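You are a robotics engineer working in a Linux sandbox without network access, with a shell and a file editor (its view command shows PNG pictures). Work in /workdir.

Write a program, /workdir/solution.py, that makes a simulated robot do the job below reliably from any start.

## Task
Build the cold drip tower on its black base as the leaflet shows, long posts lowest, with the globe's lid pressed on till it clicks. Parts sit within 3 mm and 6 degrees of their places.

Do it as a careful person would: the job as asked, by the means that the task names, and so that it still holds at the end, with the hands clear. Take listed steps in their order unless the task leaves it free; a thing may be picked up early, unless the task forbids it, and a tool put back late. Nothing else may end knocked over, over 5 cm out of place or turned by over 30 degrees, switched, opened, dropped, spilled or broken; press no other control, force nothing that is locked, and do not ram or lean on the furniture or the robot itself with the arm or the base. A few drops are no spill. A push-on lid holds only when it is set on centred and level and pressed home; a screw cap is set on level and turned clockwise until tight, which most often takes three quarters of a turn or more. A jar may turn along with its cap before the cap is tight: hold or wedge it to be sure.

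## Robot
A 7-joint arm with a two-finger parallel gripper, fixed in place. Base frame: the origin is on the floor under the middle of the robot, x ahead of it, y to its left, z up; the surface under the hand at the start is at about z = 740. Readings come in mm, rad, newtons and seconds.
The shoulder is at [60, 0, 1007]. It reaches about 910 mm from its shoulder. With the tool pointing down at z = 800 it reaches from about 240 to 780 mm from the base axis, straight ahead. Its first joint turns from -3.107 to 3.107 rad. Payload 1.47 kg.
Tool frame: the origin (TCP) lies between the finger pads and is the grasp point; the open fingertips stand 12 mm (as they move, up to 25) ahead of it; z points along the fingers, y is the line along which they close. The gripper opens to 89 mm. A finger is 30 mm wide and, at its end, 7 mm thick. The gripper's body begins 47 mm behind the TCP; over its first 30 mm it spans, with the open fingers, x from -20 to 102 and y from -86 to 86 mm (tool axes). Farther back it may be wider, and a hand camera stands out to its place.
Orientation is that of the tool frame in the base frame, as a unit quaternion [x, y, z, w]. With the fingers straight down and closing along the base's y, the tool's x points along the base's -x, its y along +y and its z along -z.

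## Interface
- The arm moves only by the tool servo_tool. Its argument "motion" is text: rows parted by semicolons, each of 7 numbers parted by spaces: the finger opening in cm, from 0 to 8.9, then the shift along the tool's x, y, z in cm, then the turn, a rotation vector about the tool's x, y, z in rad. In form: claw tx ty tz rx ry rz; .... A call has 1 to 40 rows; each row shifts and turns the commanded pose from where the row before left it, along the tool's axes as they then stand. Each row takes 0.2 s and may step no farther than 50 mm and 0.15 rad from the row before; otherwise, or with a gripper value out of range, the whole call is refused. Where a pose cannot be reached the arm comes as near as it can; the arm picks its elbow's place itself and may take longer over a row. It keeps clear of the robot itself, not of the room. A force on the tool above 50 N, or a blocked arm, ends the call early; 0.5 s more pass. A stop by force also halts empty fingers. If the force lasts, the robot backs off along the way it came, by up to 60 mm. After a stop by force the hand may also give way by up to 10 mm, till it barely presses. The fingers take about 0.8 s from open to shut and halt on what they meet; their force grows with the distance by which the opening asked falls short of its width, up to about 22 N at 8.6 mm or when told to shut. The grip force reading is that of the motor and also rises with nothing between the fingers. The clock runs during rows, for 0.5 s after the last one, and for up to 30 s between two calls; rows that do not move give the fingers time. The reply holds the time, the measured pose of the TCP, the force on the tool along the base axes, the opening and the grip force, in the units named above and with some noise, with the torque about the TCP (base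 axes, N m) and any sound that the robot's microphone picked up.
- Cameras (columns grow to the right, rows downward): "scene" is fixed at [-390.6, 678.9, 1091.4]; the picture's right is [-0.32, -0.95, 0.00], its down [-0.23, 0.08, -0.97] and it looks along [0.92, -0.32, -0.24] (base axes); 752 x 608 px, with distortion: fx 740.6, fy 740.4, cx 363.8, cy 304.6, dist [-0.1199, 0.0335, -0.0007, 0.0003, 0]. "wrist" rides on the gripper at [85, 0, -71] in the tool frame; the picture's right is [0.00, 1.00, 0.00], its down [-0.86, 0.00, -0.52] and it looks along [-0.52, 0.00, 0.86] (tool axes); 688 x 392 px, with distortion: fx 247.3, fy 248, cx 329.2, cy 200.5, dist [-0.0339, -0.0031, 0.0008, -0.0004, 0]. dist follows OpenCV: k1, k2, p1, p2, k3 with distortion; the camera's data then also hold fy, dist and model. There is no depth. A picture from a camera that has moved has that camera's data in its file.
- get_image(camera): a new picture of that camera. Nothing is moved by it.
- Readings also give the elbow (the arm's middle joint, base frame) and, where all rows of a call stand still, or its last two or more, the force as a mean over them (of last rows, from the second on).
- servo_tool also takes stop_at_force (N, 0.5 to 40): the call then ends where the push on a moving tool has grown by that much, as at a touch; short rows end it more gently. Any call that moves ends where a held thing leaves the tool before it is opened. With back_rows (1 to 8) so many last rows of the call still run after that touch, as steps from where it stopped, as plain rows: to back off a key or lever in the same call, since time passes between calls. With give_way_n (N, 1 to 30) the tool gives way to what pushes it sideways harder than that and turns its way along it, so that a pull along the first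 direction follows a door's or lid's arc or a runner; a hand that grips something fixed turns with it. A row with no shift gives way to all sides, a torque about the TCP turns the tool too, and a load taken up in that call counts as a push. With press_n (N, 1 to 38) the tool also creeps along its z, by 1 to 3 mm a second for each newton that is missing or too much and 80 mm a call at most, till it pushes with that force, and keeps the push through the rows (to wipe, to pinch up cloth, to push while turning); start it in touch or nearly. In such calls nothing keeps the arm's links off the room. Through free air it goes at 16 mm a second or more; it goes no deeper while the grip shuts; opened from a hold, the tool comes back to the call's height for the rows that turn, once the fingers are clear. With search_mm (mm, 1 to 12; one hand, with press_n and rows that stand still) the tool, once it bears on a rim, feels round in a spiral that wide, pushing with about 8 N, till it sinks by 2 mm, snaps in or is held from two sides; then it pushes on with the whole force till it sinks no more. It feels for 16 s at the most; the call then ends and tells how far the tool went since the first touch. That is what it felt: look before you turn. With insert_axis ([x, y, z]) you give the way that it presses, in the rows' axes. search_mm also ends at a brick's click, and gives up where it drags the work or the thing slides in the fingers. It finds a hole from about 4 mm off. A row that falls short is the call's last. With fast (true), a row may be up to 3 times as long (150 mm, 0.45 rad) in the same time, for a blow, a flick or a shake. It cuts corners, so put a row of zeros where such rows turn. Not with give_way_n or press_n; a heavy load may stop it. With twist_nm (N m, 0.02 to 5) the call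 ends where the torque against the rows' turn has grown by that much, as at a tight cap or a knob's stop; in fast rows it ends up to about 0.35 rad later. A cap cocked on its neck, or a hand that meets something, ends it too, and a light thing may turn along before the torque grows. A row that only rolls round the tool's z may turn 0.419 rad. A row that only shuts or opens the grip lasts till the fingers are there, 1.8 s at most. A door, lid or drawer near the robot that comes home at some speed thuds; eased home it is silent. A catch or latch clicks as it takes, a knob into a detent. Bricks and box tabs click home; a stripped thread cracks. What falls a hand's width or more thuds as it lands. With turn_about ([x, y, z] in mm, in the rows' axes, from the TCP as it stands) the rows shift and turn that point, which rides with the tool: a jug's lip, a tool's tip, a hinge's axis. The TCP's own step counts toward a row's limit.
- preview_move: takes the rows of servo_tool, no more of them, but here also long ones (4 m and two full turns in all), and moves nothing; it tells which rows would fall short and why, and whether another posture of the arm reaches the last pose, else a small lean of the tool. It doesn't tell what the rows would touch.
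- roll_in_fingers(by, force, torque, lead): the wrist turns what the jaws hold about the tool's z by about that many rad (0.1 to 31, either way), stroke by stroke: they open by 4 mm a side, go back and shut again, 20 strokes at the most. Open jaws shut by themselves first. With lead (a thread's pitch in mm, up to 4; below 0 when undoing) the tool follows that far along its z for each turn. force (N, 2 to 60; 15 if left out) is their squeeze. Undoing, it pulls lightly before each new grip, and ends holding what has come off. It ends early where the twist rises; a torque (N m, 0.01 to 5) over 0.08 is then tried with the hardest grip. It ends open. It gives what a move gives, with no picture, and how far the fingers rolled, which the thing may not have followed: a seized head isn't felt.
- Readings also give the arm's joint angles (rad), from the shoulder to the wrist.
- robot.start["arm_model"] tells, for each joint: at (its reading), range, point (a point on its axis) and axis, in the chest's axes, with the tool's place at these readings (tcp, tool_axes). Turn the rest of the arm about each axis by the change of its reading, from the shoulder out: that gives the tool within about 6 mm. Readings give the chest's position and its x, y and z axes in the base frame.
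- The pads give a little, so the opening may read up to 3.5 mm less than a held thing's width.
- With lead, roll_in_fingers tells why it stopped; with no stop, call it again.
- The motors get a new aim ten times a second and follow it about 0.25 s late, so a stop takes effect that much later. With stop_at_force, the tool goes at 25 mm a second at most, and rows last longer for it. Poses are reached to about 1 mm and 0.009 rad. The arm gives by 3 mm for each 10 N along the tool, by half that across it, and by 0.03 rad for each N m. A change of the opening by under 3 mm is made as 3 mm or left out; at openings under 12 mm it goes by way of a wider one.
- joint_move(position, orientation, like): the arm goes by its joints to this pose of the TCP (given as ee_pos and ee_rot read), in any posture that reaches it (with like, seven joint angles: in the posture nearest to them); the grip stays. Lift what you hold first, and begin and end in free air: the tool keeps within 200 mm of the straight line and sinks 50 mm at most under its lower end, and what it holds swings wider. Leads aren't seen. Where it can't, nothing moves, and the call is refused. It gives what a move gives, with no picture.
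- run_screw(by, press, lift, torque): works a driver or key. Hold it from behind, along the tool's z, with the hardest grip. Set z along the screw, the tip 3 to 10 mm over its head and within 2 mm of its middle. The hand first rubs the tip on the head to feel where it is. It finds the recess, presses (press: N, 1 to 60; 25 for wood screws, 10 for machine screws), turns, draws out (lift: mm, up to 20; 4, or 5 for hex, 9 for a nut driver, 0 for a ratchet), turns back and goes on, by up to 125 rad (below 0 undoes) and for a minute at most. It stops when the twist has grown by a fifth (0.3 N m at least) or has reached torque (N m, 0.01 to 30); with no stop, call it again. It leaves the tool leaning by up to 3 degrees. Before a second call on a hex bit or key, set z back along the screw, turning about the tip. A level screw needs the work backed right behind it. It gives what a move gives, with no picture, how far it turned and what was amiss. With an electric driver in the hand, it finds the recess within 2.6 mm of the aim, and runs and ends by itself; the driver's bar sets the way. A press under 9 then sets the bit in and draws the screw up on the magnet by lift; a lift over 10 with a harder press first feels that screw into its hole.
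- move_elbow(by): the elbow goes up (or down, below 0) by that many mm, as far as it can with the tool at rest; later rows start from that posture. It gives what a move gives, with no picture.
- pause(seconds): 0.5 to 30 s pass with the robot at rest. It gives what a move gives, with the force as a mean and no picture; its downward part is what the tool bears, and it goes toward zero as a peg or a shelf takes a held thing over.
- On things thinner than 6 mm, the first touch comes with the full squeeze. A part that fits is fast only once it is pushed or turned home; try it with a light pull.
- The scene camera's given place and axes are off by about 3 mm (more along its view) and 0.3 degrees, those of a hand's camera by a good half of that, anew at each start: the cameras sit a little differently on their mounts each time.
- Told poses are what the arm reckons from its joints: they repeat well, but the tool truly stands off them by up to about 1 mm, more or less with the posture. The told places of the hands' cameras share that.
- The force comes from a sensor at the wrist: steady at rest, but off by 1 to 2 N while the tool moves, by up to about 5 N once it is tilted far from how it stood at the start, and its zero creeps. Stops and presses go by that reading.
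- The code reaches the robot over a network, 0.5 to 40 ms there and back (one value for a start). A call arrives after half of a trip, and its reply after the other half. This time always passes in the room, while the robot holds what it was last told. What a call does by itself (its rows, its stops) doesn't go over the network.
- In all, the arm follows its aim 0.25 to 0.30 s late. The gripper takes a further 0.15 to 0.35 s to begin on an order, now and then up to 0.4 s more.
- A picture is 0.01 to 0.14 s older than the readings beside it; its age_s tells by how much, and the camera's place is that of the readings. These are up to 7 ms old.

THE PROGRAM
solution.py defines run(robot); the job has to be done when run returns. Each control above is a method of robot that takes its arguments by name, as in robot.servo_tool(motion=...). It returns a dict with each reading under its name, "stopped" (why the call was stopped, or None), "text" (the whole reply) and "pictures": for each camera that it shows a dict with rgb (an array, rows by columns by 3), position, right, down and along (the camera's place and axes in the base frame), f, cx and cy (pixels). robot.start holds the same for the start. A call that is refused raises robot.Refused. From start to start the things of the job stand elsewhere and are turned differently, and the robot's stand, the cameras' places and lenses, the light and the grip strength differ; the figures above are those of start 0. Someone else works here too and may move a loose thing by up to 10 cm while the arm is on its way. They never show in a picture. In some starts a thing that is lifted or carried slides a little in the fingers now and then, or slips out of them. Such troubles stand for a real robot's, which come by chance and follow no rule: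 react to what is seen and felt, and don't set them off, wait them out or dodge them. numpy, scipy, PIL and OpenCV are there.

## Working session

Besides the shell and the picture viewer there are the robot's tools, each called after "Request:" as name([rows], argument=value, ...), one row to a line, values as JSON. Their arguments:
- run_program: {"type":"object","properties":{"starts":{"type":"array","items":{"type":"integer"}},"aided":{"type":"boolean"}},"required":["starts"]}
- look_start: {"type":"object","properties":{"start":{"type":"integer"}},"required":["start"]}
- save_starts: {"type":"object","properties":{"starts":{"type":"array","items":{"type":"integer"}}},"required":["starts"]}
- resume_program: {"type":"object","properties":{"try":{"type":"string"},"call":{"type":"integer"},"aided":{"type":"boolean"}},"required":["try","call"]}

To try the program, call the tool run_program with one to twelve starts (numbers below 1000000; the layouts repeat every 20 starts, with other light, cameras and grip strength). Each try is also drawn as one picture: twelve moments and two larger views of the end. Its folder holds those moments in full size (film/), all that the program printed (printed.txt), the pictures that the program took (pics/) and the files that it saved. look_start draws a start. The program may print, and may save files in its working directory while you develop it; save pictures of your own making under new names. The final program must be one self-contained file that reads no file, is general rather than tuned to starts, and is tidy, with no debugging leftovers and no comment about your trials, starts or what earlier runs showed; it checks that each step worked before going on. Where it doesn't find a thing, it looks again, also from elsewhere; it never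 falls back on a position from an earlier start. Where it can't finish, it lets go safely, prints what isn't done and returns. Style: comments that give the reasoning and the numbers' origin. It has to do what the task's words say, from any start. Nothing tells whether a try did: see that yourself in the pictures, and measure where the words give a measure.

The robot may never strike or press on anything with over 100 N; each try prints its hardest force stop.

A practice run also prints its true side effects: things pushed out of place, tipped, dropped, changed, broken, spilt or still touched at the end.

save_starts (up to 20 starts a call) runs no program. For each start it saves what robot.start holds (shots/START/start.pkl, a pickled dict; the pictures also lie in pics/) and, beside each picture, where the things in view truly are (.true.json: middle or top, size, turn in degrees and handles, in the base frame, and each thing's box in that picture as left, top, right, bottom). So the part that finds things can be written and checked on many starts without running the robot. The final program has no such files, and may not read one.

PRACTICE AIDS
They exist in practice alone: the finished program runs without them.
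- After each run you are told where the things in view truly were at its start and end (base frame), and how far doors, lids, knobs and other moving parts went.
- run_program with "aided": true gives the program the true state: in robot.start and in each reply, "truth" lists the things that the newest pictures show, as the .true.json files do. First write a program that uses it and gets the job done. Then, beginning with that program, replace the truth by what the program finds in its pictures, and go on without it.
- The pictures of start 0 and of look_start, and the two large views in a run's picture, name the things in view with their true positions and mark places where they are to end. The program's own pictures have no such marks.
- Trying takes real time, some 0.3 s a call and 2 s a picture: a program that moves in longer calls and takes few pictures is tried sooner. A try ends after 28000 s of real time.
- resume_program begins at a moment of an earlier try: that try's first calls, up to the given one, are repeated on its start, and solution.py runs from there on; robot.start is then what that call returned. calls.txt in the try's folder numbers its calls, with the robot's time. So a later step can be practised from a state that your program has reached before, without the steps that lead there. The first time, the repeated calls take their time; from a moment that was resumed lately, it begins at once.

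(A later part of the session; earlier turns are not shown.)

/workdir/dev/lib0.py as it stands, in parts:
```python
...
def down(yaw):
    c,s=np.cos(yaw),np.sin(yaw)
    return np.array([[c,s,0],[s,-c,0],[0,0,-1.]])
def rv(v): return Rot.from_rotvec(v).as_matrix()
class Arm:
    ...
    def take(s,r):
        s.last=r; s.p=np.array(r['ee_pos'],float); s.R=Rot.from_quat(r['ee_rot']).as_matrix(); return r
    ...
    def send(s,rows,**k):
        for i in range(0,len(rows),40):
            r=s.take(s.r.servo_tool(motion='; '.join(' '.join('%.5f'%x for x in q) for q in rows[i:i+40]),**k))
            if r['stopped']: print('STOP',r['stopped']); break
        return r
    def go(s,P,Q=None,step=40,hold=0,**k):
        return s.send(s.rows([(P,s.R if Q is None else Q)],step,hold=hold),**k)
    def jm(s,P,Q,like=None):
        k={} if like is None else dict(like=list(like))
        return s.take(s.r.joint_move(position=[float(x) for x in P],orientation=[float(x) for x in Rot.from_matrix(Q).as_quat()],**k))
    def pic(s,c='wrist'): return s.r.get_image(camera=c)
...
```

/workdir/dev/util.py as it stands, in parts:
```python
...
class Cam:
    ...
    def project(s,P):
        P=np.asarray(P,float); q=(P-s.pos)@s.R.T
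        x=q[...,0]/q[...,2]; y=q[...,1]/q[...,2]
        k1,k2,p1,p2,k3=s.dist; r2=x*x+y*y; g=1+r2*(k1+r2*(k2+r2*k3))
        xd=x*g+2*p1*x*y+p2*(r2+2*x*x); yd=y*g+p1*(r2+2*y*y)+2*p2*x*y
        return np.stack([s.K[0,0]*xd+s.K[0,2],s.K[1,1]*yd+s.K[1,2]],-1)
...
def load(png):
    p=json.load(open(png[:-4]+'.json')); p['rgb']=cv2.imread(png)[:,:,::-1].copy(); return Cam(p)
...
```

View /workdir/pics/t.png

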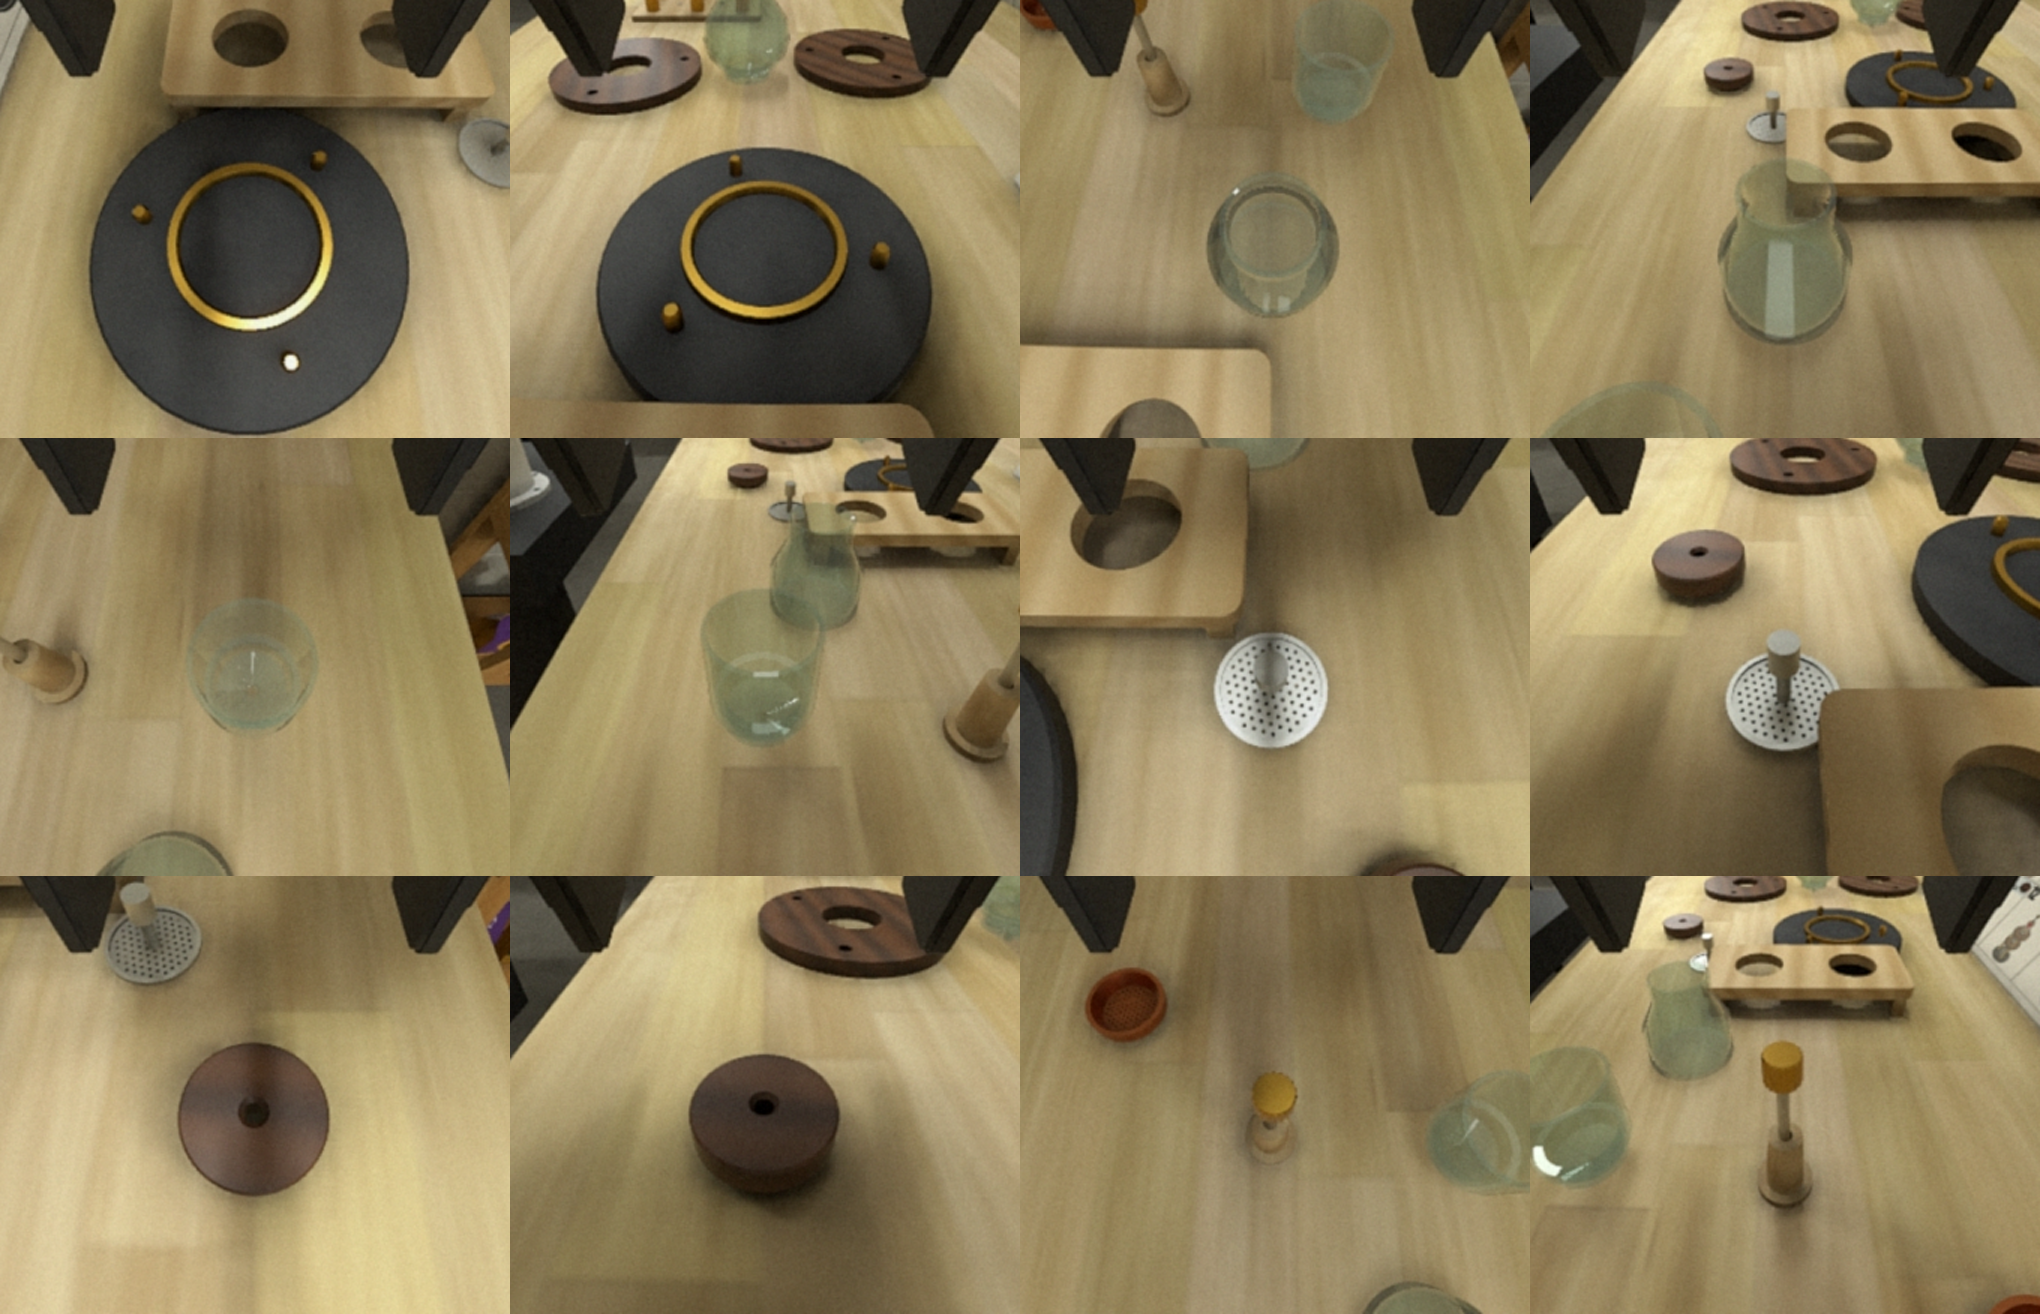

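View /workdir/pics/t2.png

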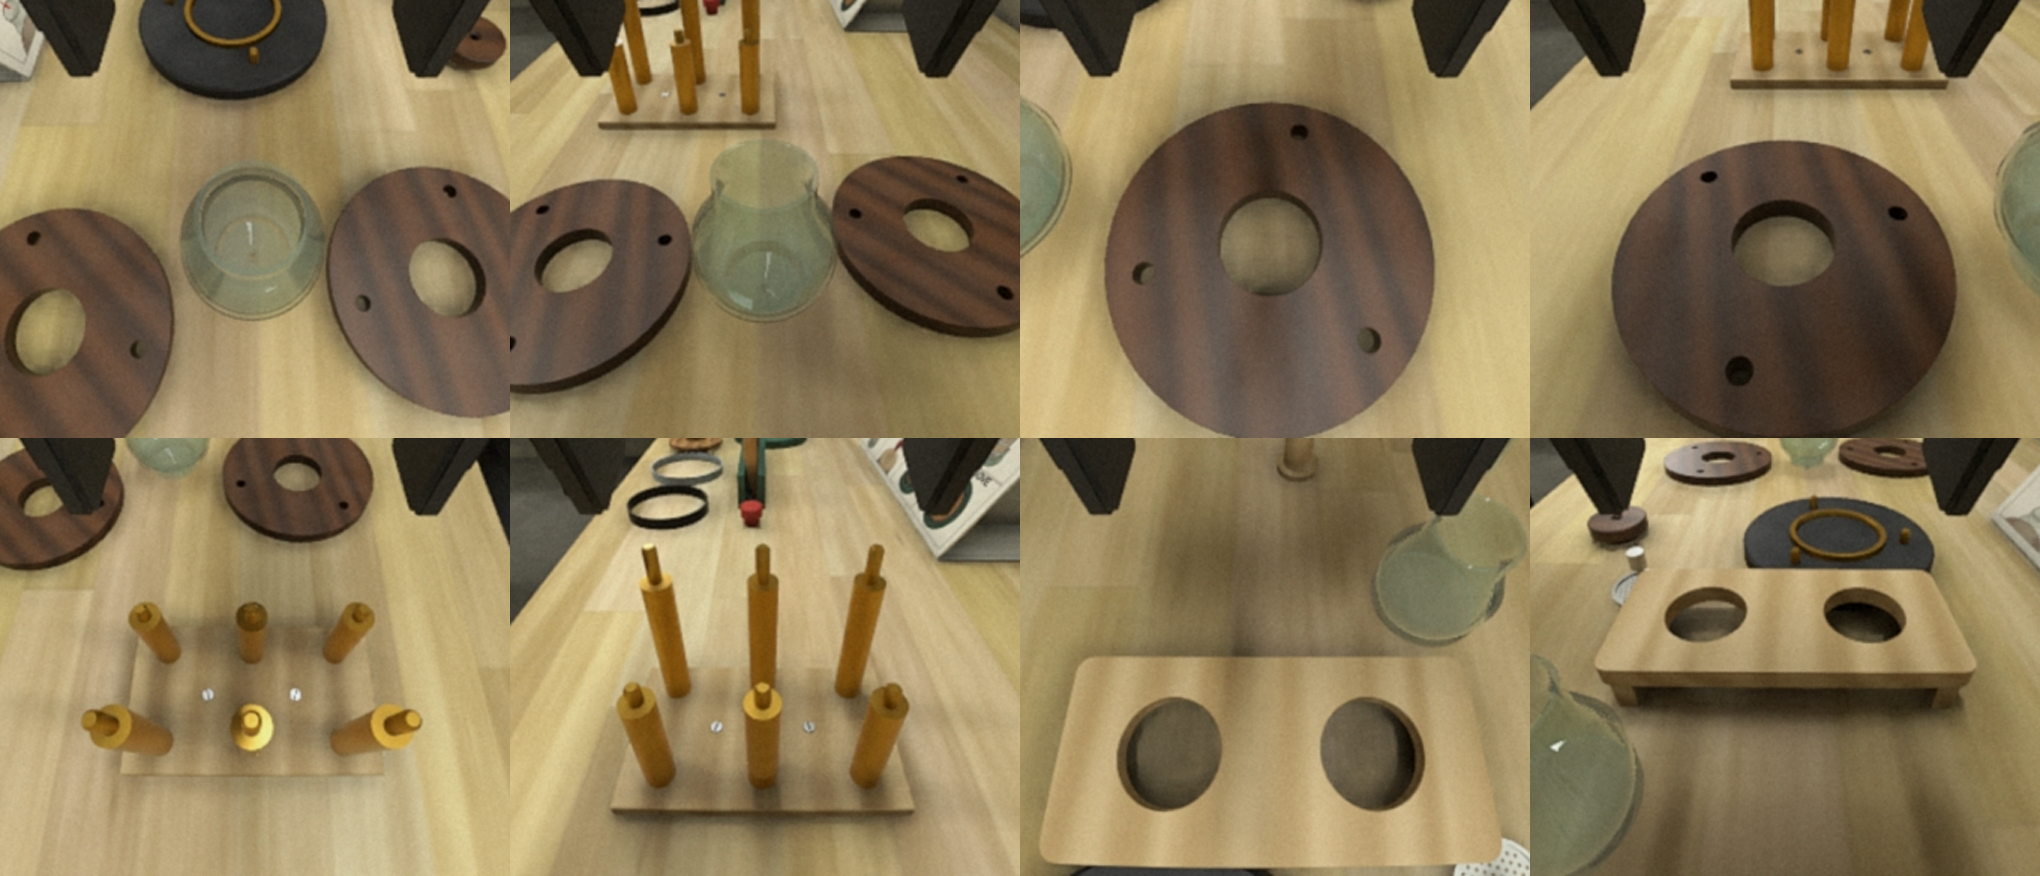

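```bash
cd /workdir/dev; cat ../runs/004_start5/pics/000_scene.json; cat lib0.py > ../solution.py; cat >> ../solution.py <<'E'
def grip(a,w,n=1):
    a.grip=w/10; r=a.send([[a.grip,0,0,0,0,0,0]]*n); return r
def yawgo(a,P,yaw):
    w=yaw-np.arctan2(a.R[1,0],a.R[0,0]); w=(w+np.pi)%(2*np.pi)-np.pi
    return a.go(P,down(yaw),hold=2)
def run(robot):
    a=Arm(robot)
    r=a.go([450,-200,1050],down(np.pi))
    r=a.jm([450,0,1050],down(0),like=[0,0,0,1.8,0,1.3,0])
    sc=robot.start['pictures']['scene']
    S=sc['position']+sc['along']*330; print(S); S[2]=1090
    az=np.arctan2(sc['along'][1],sc['along'][0])+np.pi
    yawgo(a,[350,120,800],0)
    for w in (89,70,50,30,15,0):
        r=grip(a,w,3); print(w,r['width'],r['finger_force'],r['clock'])
        a.go([320,130,775],hold=1)
        r=a.go([320,130,740],stop_at_force=3,step=4); print(r['ee_pos'],r['wrist_force'],r['clock'])
        r=robot.pause(seconds=0.5); print(r['ee_pos'],r['wrist_force'])
        a.take(r)
        a.go([320,130,790])
    print(r['text'])
    a.go([350,130,1090])
    yawgo(a,S,az)
    for w in (89,50,18,0):
        grip(a,w,3); a.pic('scene'); a.pic()
    yawgo(a,S,az-np.pi/2)
    for w in (89,0):
        grip(a,w,3); a.pic('scene')
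    for name,P,w,yaw in (('carafe',[425,-195,812],70,1.57),('post',[416,455,842],40,0),('spost',[416,395,815],40,0),('disc',[415,-44,788],30,0),('lid',[367,40,764],70,0),('spr',[605,-395,764],75,0),('rod',[500,-305,850],40,0),('globe',[550,209,838],70,0),('cyl',[387,-297,815],75,0)):
        P=np.array(P,float)
        grip(a,w)
        a.go([400,0,1090],down(0))
        yawgo(a,[P[0],P[1],950],yaw-1.57 if name=='carafe' else yaw)
        a.go(P+[0,0,40],hold=1); r=a.go(P,stop_at_force=5,step=10,hold=2); Q=a.R
        r=grip(a,0,3); print(name,r['ee_pos'],r['width'],r['finger_force'],r['wrist_force'])
        P=a.p.copy()
        a.go(P+[0,0,60],step=10); a.go([P[0],P[1],1090]); r=a.take(robot.pause(seconds=0.5)); print('  ',r['wrist_force'],r['ft_torque'],r['width'])
        a.go([400,200,1090],down(0.5))
        yawgo(a,S+[0,0,30],az)
        a.pic('scene'); a.pic()
        a.go(S+[0,0,30],Rot.from_euler('z',az).as_matrix()@rv([0,-0.9,0])@down(0),hold=2); a.pic('scene')
        yawgo(a,S+[0,0,30],az)
        a.go([400,200,1090],down(0.5))
        a.go([P[0],P[1],1090],Q); a.go(P+[0,0,60],Q,hold=2); a.go(P+[0,0,15],Q,hold=2);r=a.go(P-[0,0,1],Q,stop_at_force=4,step=4); print('  back',r['ee_pos'],r['wrist_force'])
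        grip(a,w,2); a.go([P[0],P[1],1090])
E
```

```text
{"position": [164.0, 894.1, 1188.6], "right": [-0.8916, -0.4528, 0.0], "down": [-0.1641, 0.3231, -0.932], "along": [0.422, -0.831, -0.3624], "f": 740.6, "cx": 363.8, "cy": 304.6, "fy": 740.4, "dist": [-0.1199, 0.0335, -0.0007, 0.0003, 0], "model": "radial", "age_s": 0.018}
```

Request:
run_program(starts=[5])

```text
start 5: the program ran to its end; ended at 439 s after 259 calls; force stops 0; side effects: none; picture: runs/005_start5/film.png
truly, at the start (base frame, mm): tower base middle [565.0, 12.0, 754.0], turned 18.0 degrees; small carafe middle [425.0, -195.0, 777.0], turned -15.0 degrees; long post middle [416.0, 455.0, 809.0], turned -90.0 degrees; long post middle [476.0, 455.0, 809.0], turned -90.0 degrees; long post middle [536.0, 455.0, 809.0], turned -90.0 degrees; tower plate middle [433.0, 224.0, 746.0], turned -75.0 degrees; short post middle [416.0, 395.0, 791.0], turned -90.0 degrees; short post middle [476.0, 395.0, 791.0], turned -90.0 degrees; short post middle [536.0, 395.0, 791.0], turned -90.0 degrees; tower plate middle [667.0, 252.0, 746.0], turned -39.0 degrees; grounds cylinder middle [387.0, -297.0, 777.0], turned 42.0 degrees; filter disc middle [415.0, -44.0, 757.0], turned 44.0 degrees; drip spreader middle [605.0, -395.0, 748.0], turned -35.0 degrees; water globe middle [550.0, 209.0, 788.0], turned -119.0 degrees; drip valve rod middle [500.0, -305.0, 794.0], turned -90.0 degrees; globe lid middle [367.0, 40.0, 749.0], turned 174.0 degrees
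truly, at the end (base frame, mm): tower base middle [565.0, 12.0, 754.0], turned 18.0 degrees; small carafe middle [427.0, -195.0, 777.0], turned -11.0 degrees; long post middle [416.0, 455.0, 809.0], turned -90.0 degrees; long post middle [476.0, 455.0, 809.0], turned -90.0 degrees; long post middle [536.0, 455.0, 809.0], turned -90.0 degrees; tower plate middle [433.0, 224.0, 746.0], turned -75.0 degrees; short post middle [416.0, 395.0, 791.0], turned -90.0 degrees; short post middle [476.0, 395.0, 791.0], turned -90.0 degrees; short post middle [536.0, 395.0, 791.0], turned -90.0 degrees; tower plate middle [667.0, 252.0, 746.0], turned -39.0 degrees; grounds cylinder middle [387.0, -297.0, 777.0], turned 42.0 degrees; filter disc middle [416.0, -46.0, 757.0], turned 44.0 degrees; drip spreader middle [606.0, -395.0, 748.0], turned -35.0 degrees; water globe middle [549.0, 210.0, 788.0], turned -118.0 degrees; drip valve rod middle [500.0, -306.0, 794.0], turned -90.0 degrees; globe lid middle [317.0, 96.0, 749.0], turned 164.0 degrees
]
chest axes: [[1.0, 0.0, 0.0], [0.0, 1.0, 0.0], [0.0, 0.0, 1.0]]
carafe [426.8, -195.5, 815.9] 45.1 20.3 [-0.7, 0.1, 4.8]
   [-0.3, -0.4, -1.3] [0.06, -0.05, -0.01] 43.1
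STOP stopped in row 5: the force on the tool changed by as much as was asked; the commanded pose now lies on the row's line, as far along as the tool got
  back [427.5, -195.1, 818.2] [0.2, -0.3, -0.1]
post [415.6, 454.8, 841.8] 18.0 20.6 [-0.2, -0.5, -0.2]
   [-0.2, -0.4, -1.1] [0.07, -0.04, -0.01] 18.0
  back [415.8, 454.6, 842.0] [-0.7, -1.0, 2.2]
STOP stopped in row 5: the force on the tool changed by as much as was asked; the commanded pose now lies on the row's line, as far along as the tool got
spost [416.3, 395.1, 831.0] 18.0 20.7 [-0.4, -0.4, -0.2]
   [-0.1, -0.3, -1.1] [0.05, -0.04, -0.01] 18.0
  back [416.5, 395.2, 830.8] [-0.7, -1.0, 0.4]
STOP stopped in row 5: the force on the tool changed by as much as was asked; the commanded pose now lies on the row's line, as far along as the tool got
disc [415.6, -43.8, 799.3] 0.0 16.1 [-0.7, -0.1, 1.0]
   [-0.3, -0.9, -0.4] [0.14, -0.06, -0.01] 0.0
STOP stopped in row 5: the force on the tool changed by as much as was asked; the commanded pose now lies on the row's line, as far along as the tool got
  back [415.7, -43.9, 799.3] [-0.2, -0.4, 0.0]
lid [366.9, 40.4, 764.6] 0.0 16.9 [-1.2, -0.3, 3.5]
   [-0.3, -0.4, -0.4] [0.07, -0.06, -0.01] 0.0
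STOP stopped in row 5: the force on the tool changed by as much as was asked; the commanded pose now lies on the row's line, as far along as the tool got
  back [367.6, 40.3, 764.5] [-0.6, -0.5, 0.4]
spr [605.2, -395.3, 764.8] 56.1 20.6 [-0.6, -0.3, 0.0]
   [-0.4, -0.3, -0.4] [0.05, -0.08, -0.01] 56.1
  back [605.8, -395.8, 765.0] [-0.8, -1.0, 1.4]
rod [499.5, -304.5, 850.2] 18.0 20.9 [-0.4, -0.5, -0.1]
   [-0.5, -0.2, -0.8] [0.03, -0.07, -0.01] 18.0
STOP stopped in row 4: the force on the tool changed by as much as was asked; the commanded pose now lies on the row's line, as far along as the tool got
  back [499.9, -304.7, 850.1] [-0.5, -0.8, 0.3]
globe [550.2, 208.9, 839.9] 47.3 21.1 [-0.2, -0.2, 2.2]
   [-0.5, -0.3, -1.2] [0.06, -0.08, -0.02] 47.3
  back [551.0, 209.4, 839.8] [-0.5, -0.6, 1.6]
cyl [386.9, -297.0, 815.7] 53.7 20.2 [-0.5, -0.5, -0.4]
   [-0.4, -0.3, -1.1] [0.05, -0.07, -0.02] 53.7
STOP stopped in row 5: the force on the tool changed by as much as was asked; the commanded pose now lies on the row's line, as far along as the tool got
  back [387.1, -296.9, 815.5] [-0.4, -0.6, -0.1]
```

```bash
cd /workdir/dev; head -50 ../runs/005_start5/printed.txt; python3 - <<'E'
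from util import *
fs=sorted(glob.glob('../runs/005_start5/pics/*scene.png'))[1:]
print(len(fs),[f[-13:-10] for f in fs])
ims=[cv2.imread(f)[0:400,150:600] for f in fs]
cv2.imwrite('../pics/t.png',np.vstack([np.hstack(ims[i*3:i*3+3]) for i in range(2)]))
ims=[cv2.imread(f)[100:500,200:540] for f in fs[6:]]
cv2.imwrite('../pics/t2.png',np.vstack([np.hstack(ims[i*6:i*6+6]) for i in range(3)]))
E
```

```text
[ 303.26   619.87  1069.008]
89 88.9 0.1 8.6
STOP stopped in row 8: the force on the tool changed by as much as was asked; the commanded pose now lies on the row's line, as far along as the tool got
[320.9, 129.7, 752.6] [-0.7, 0.0, 2.8] 11.6
[320.8, 129.6, 752.7] [0.1, 0.1, 0.3]
70 70.0 0.0 15.0
STOP stopped in row 6: the force on the tool changed by as much as was asked; the commanded pose now lies on the row's line, as far along as the tool got
[320.0, 130.3, 758.9] [0.3, 0.2, 0.9] 17.8
[320.0, 130.3, 759.0] [0.0, 0.5, 0.9]
50 49.9 0.1 21.1
STOP stopped in row 5: the force on the tool changed by as much as was asked; the commanded pose now lies on the row's line, as far along as the tool got
[320.7, 129.7, 763.1] [-0.7, -0.1, 0.6] 23.6
[320.7, 129.7, 763.1] [-0.2, -0.1, 0.5]
30 29.9 0.1 27.1
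STOP stopped in row 5: the force on the tool changed by as much as was asked; the commanded pose now lies on the row's line, as far along as the tool got
[320.9, 130.2, 765.1] [-1.1, -0.1, 2.0] 29.5
[320.7, 130.2, 765.1] [0.1, -0.2, -0.1]
15 14.7 0.2 32.9
STOP stopped in row 5: the force on the tool changed by as much as was asked; the commanded pose now lies on the row's line, as far along as the tool got
[320.3, 129.5, 765.5] [-0.1, -0.2, 0.4] 35.3
[320.2, 129.5, 765.5] [-0.2, -0.4, 0.1]
0 0.0 16.6 38.7
STOP stopped in row 5: the force on the tool changed by as much as was asked; the commanded pose now lies on the row's line, as far along as the tool got
[320.2, 130.2, 764.4] [0.0, -0.1, 0.8] 41.2
[320.1, 130.1, 764.4] [0.0, -0.2, 0.1]
clock: 42.2
ee_pos: [320.1, 130.1, 764.4]
ee_rot: [1.0, -0.004, 0.0, -0.003]
wrist_force: [0.0, -0.2, 0.1]
mean force: [-0.17, -0.15, 0.1]
ft_torque: [0.03, -0.03, 0.0]
width: 0.0
finger_force: 17.7
joint angles: [0.141, -0.115, 0.351, 2.887, 0.126, 0.361, 0.38]
elbow: [72.9, 20.1, 1304.2]
chest position: [-0.1, -0.1, 1007.0]
chest axes: [[1.0, 0.0, 0.0], [0.0, 1.0, 0.0], [0.0, 0.0, 1.0]]
carafe [426.8, -195.5, 815.9] 45.1 20.3 [-0.7, 0.1, 4.8]
   [-0.3, -0.4, -1.3] [0.06, -0.05, -0.01] 43.1
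STOP stopped in row 5: the force on the tool changed by as much as was asked; the commanded pose now lies on the row's line, as far along as the tool got
  back [427.5, -195.1, 818.2] [0.2, -0.3, -0.1]
post [415.6, 454.8, 841.8] 18.0 20.6 [-0.2, -0.5, -0.2]
   [-0.2, -0.4, -1.1] [0.07, -0.04, -0.01] 18.0
  back [415.8, 454.6, 842.0] [-0.7, -1.0, 2.2]
STOP stopped in row 5: the force on the tool changed by as much as was asked; the commanded pose now lies on the row's line, as far along as the tool got
spost [416.3, 395.1, 831.0] 18.0 20.7 [-0.4, -0.4, -0.2]
   [-0.1, -0.3, -1.1] [0.05, -0.04, -0.01] 18.0
  back [416.5, 395.2, 830.8] [-0.7, -1.0, 0.4]
STOP stopped in row 5: the force on the tool changed by as much as was asked; the commanded pose now lies on the row's line, as far along as the tool got
disc [415.6, -43.8, 799.3] 0.0 16.1 [-0.7, -0.1, 1.0]
24 ['045', '048', '051', '054', '058', '060', '076', '079', '105', '108', '132', '135', '158', '161', '183', '186', '208', '211', '233', '236', '258', '261', '282', '285']
```

View /workdir/pics/t.png

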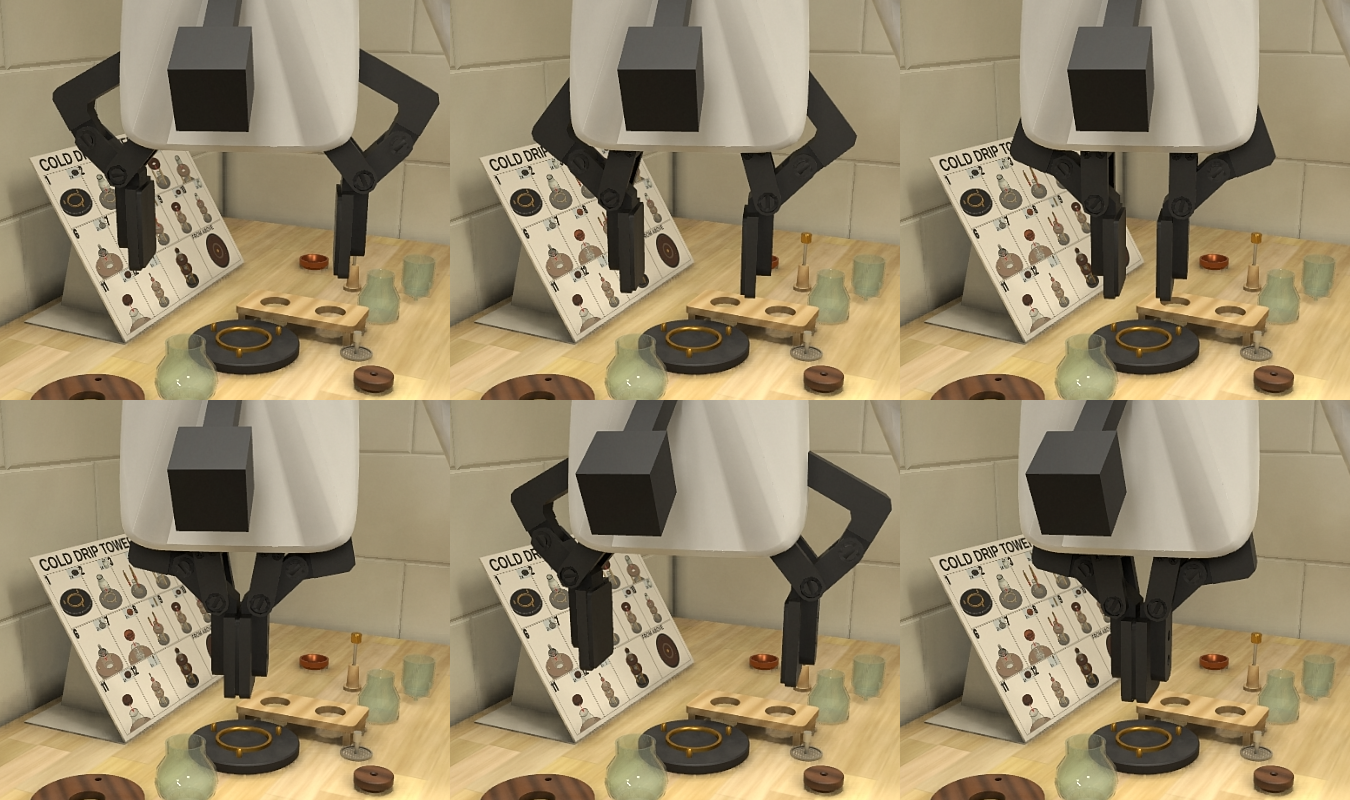

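View /workdir/pics/t2.png

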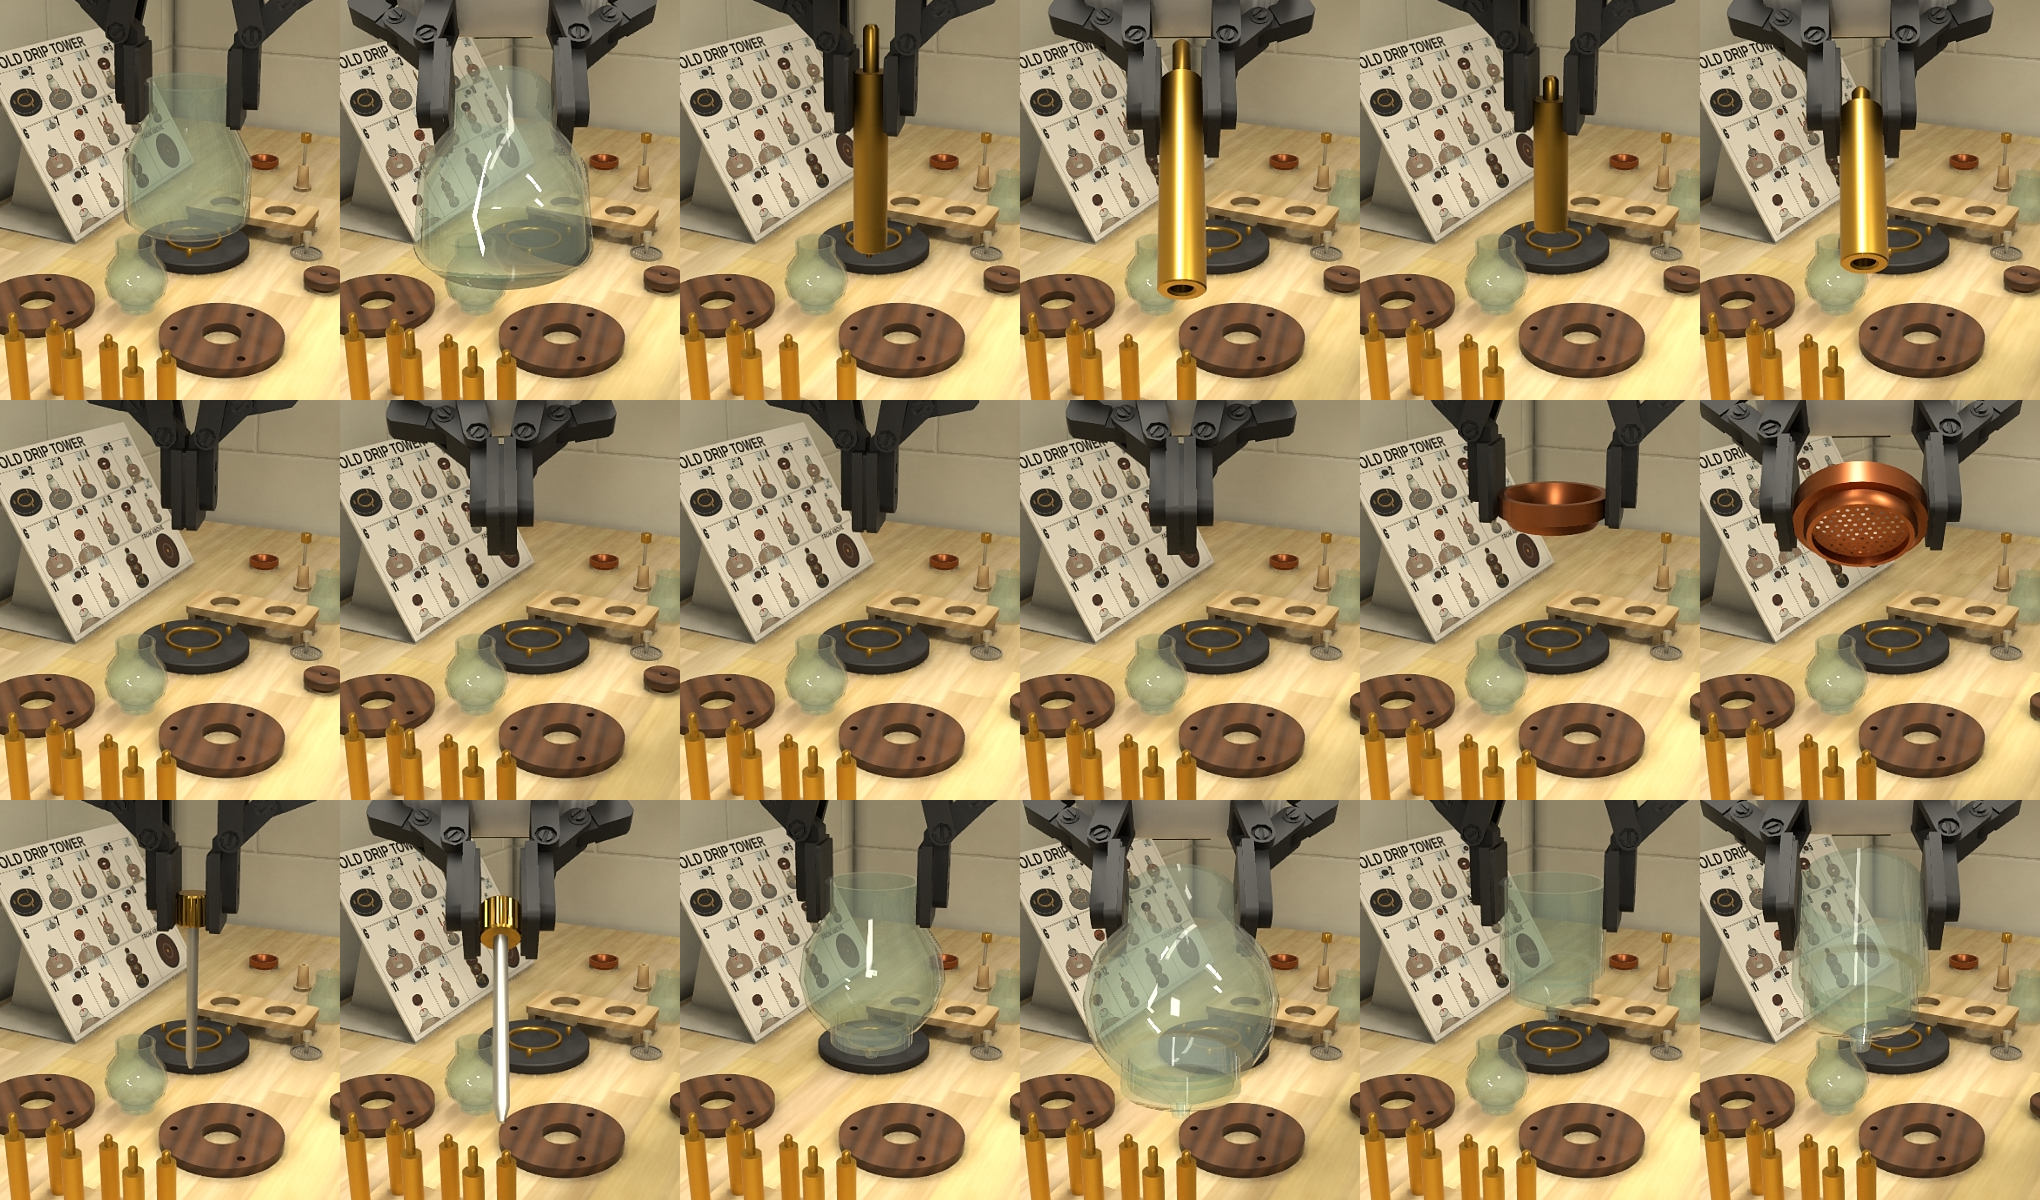

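```bash
cd /workdir/dev; cat >> util.py <<'E'
CAMT=np.array([85,0,-71.])
def toolpose(w):
    Rc=np.array([[0,1,0],[-0.8572,0,-0.515],[-0.515,0,0.8572]])
    R=w.R.T@Rc; return w.pos-R@CAMT,R
def rect(cam,P,ax,rr,zz,sc=6,grid=True):
    v=cam.pos-P; e=np.cross(ax,v); e/=np.linalg.norm(e)
    r=np.arange(-rr,rr,1/sc); z=np.arange(zz[1],zz[0],-1/sc)
    X=P+r[None,:,None]*e+z[:,None,None]*ax
    uv=cam.project(X).astype(np.float32)
    im=cv2.remap(cam.rgb,uv[...,0],uv[...,1],cv2.INTER_CUBIC)[:,:,::-1].copy()
    if grid:
        for g in range(-200,200,10):
            for h in range(-200,200,10):
                cv2.circle(im,(int((g+rr)*sc),int((zz[1]-h)*sc)),1,(0,0,255) if g and h else (255,0,0),-1)
            cv2.putText(im,str(g),(0,int((zz[1]-g)*sc)+4),0,0.4,(0,0,255),1)
    return im
E
python3 - <<'E'
from util import *
D='../runs/005_start5/pics/'
ws=sorted(glob.glob(D+'*wrist.png'))[1:]; ss=sorted(glob.glob(D+'*scene.png'))[1:]
print([f[-13:-10] for f in ws])
w=load(D+'000_wrist.png'); print(toolpose(w))
ims=[]
for k in (0,1,2,6,7,8,5):
    w=load(ws[4+k]); p,R=toolpose(w); s=load(ss[6+2*k]); print(p,R[:,2])
    ims.append(rect(s,p,-R[:,2],45 if k in(0,7) else 35 if k in (8,5) else 20,(-115,35),sc=5))
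cv2.imwrite('../pics/t.png',np.hstack(ims))
ims=[]
for k in (0,1,2,6,7,8,5):
    w=load(ws[4+k])
    ims.append(cv2.resize(w.rgb[::-1,::-1,::-1][40:300,230:490],None,fx=2,fy=2,interpolation=cv2.INTER_CUBIC))
ims.append(cv2.resize(load(ws[3]).rgb[::-1,::-1,::-1][40:300,230:490],None,fx=2,fy=2,interpolation=cv2.INTER_CUBIC))
cv2.imwrite('../pics/t2.png',np.vstack([np.hstack(ims[:4]),np.hstack(ims[4:])]))
E
```

```text
['046', '049', '052', '055', '077', '106', '133', '159', '184', '209', '234', '259', '283']
(array([ 461.27557343, -268.41464874, 1015.2095898 ]), array([[-1.00000312e+00,  2.12258561e-03,  2.46913121e-03],
       [ 2.12141590e-03,  9.99997633e-01, -4.83498496e-04],
       [-2.47015163e-03, -4.78253896e-04, -1.00000525e+00]]))
[ 316.15406292  563.76399954 1116.4062569 ] [ 0.00211813  0.00169908 -1.00000473]
[ 314.88732715  563.28956831 1113.79196516] [-0.00114124 -0.00627952 -0.99998805]
[ 315.10621548  563.51440715 1114.4930284 ] [ 0.00364379 -0.00623495 -0.99998234]
[ 313.78683407  562.89569457 1115.23772939] [-5.04095383e-04 -5.46852040e-03 -9.99993341e-01]
[ 313.79570299  563.14312965 1117.05275903] [ 1.21702611e-03  9.00696499e-04 -1.00000727e+00]
[ 313.97109224  563.33168932 1114.65414279] [ 0.00133862 -0.00516788 -0.99999417]
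[ 313.74926694  563.54297015 1116.04562516] [ 0.00107569 -0.00270346 -1.00000419]
```

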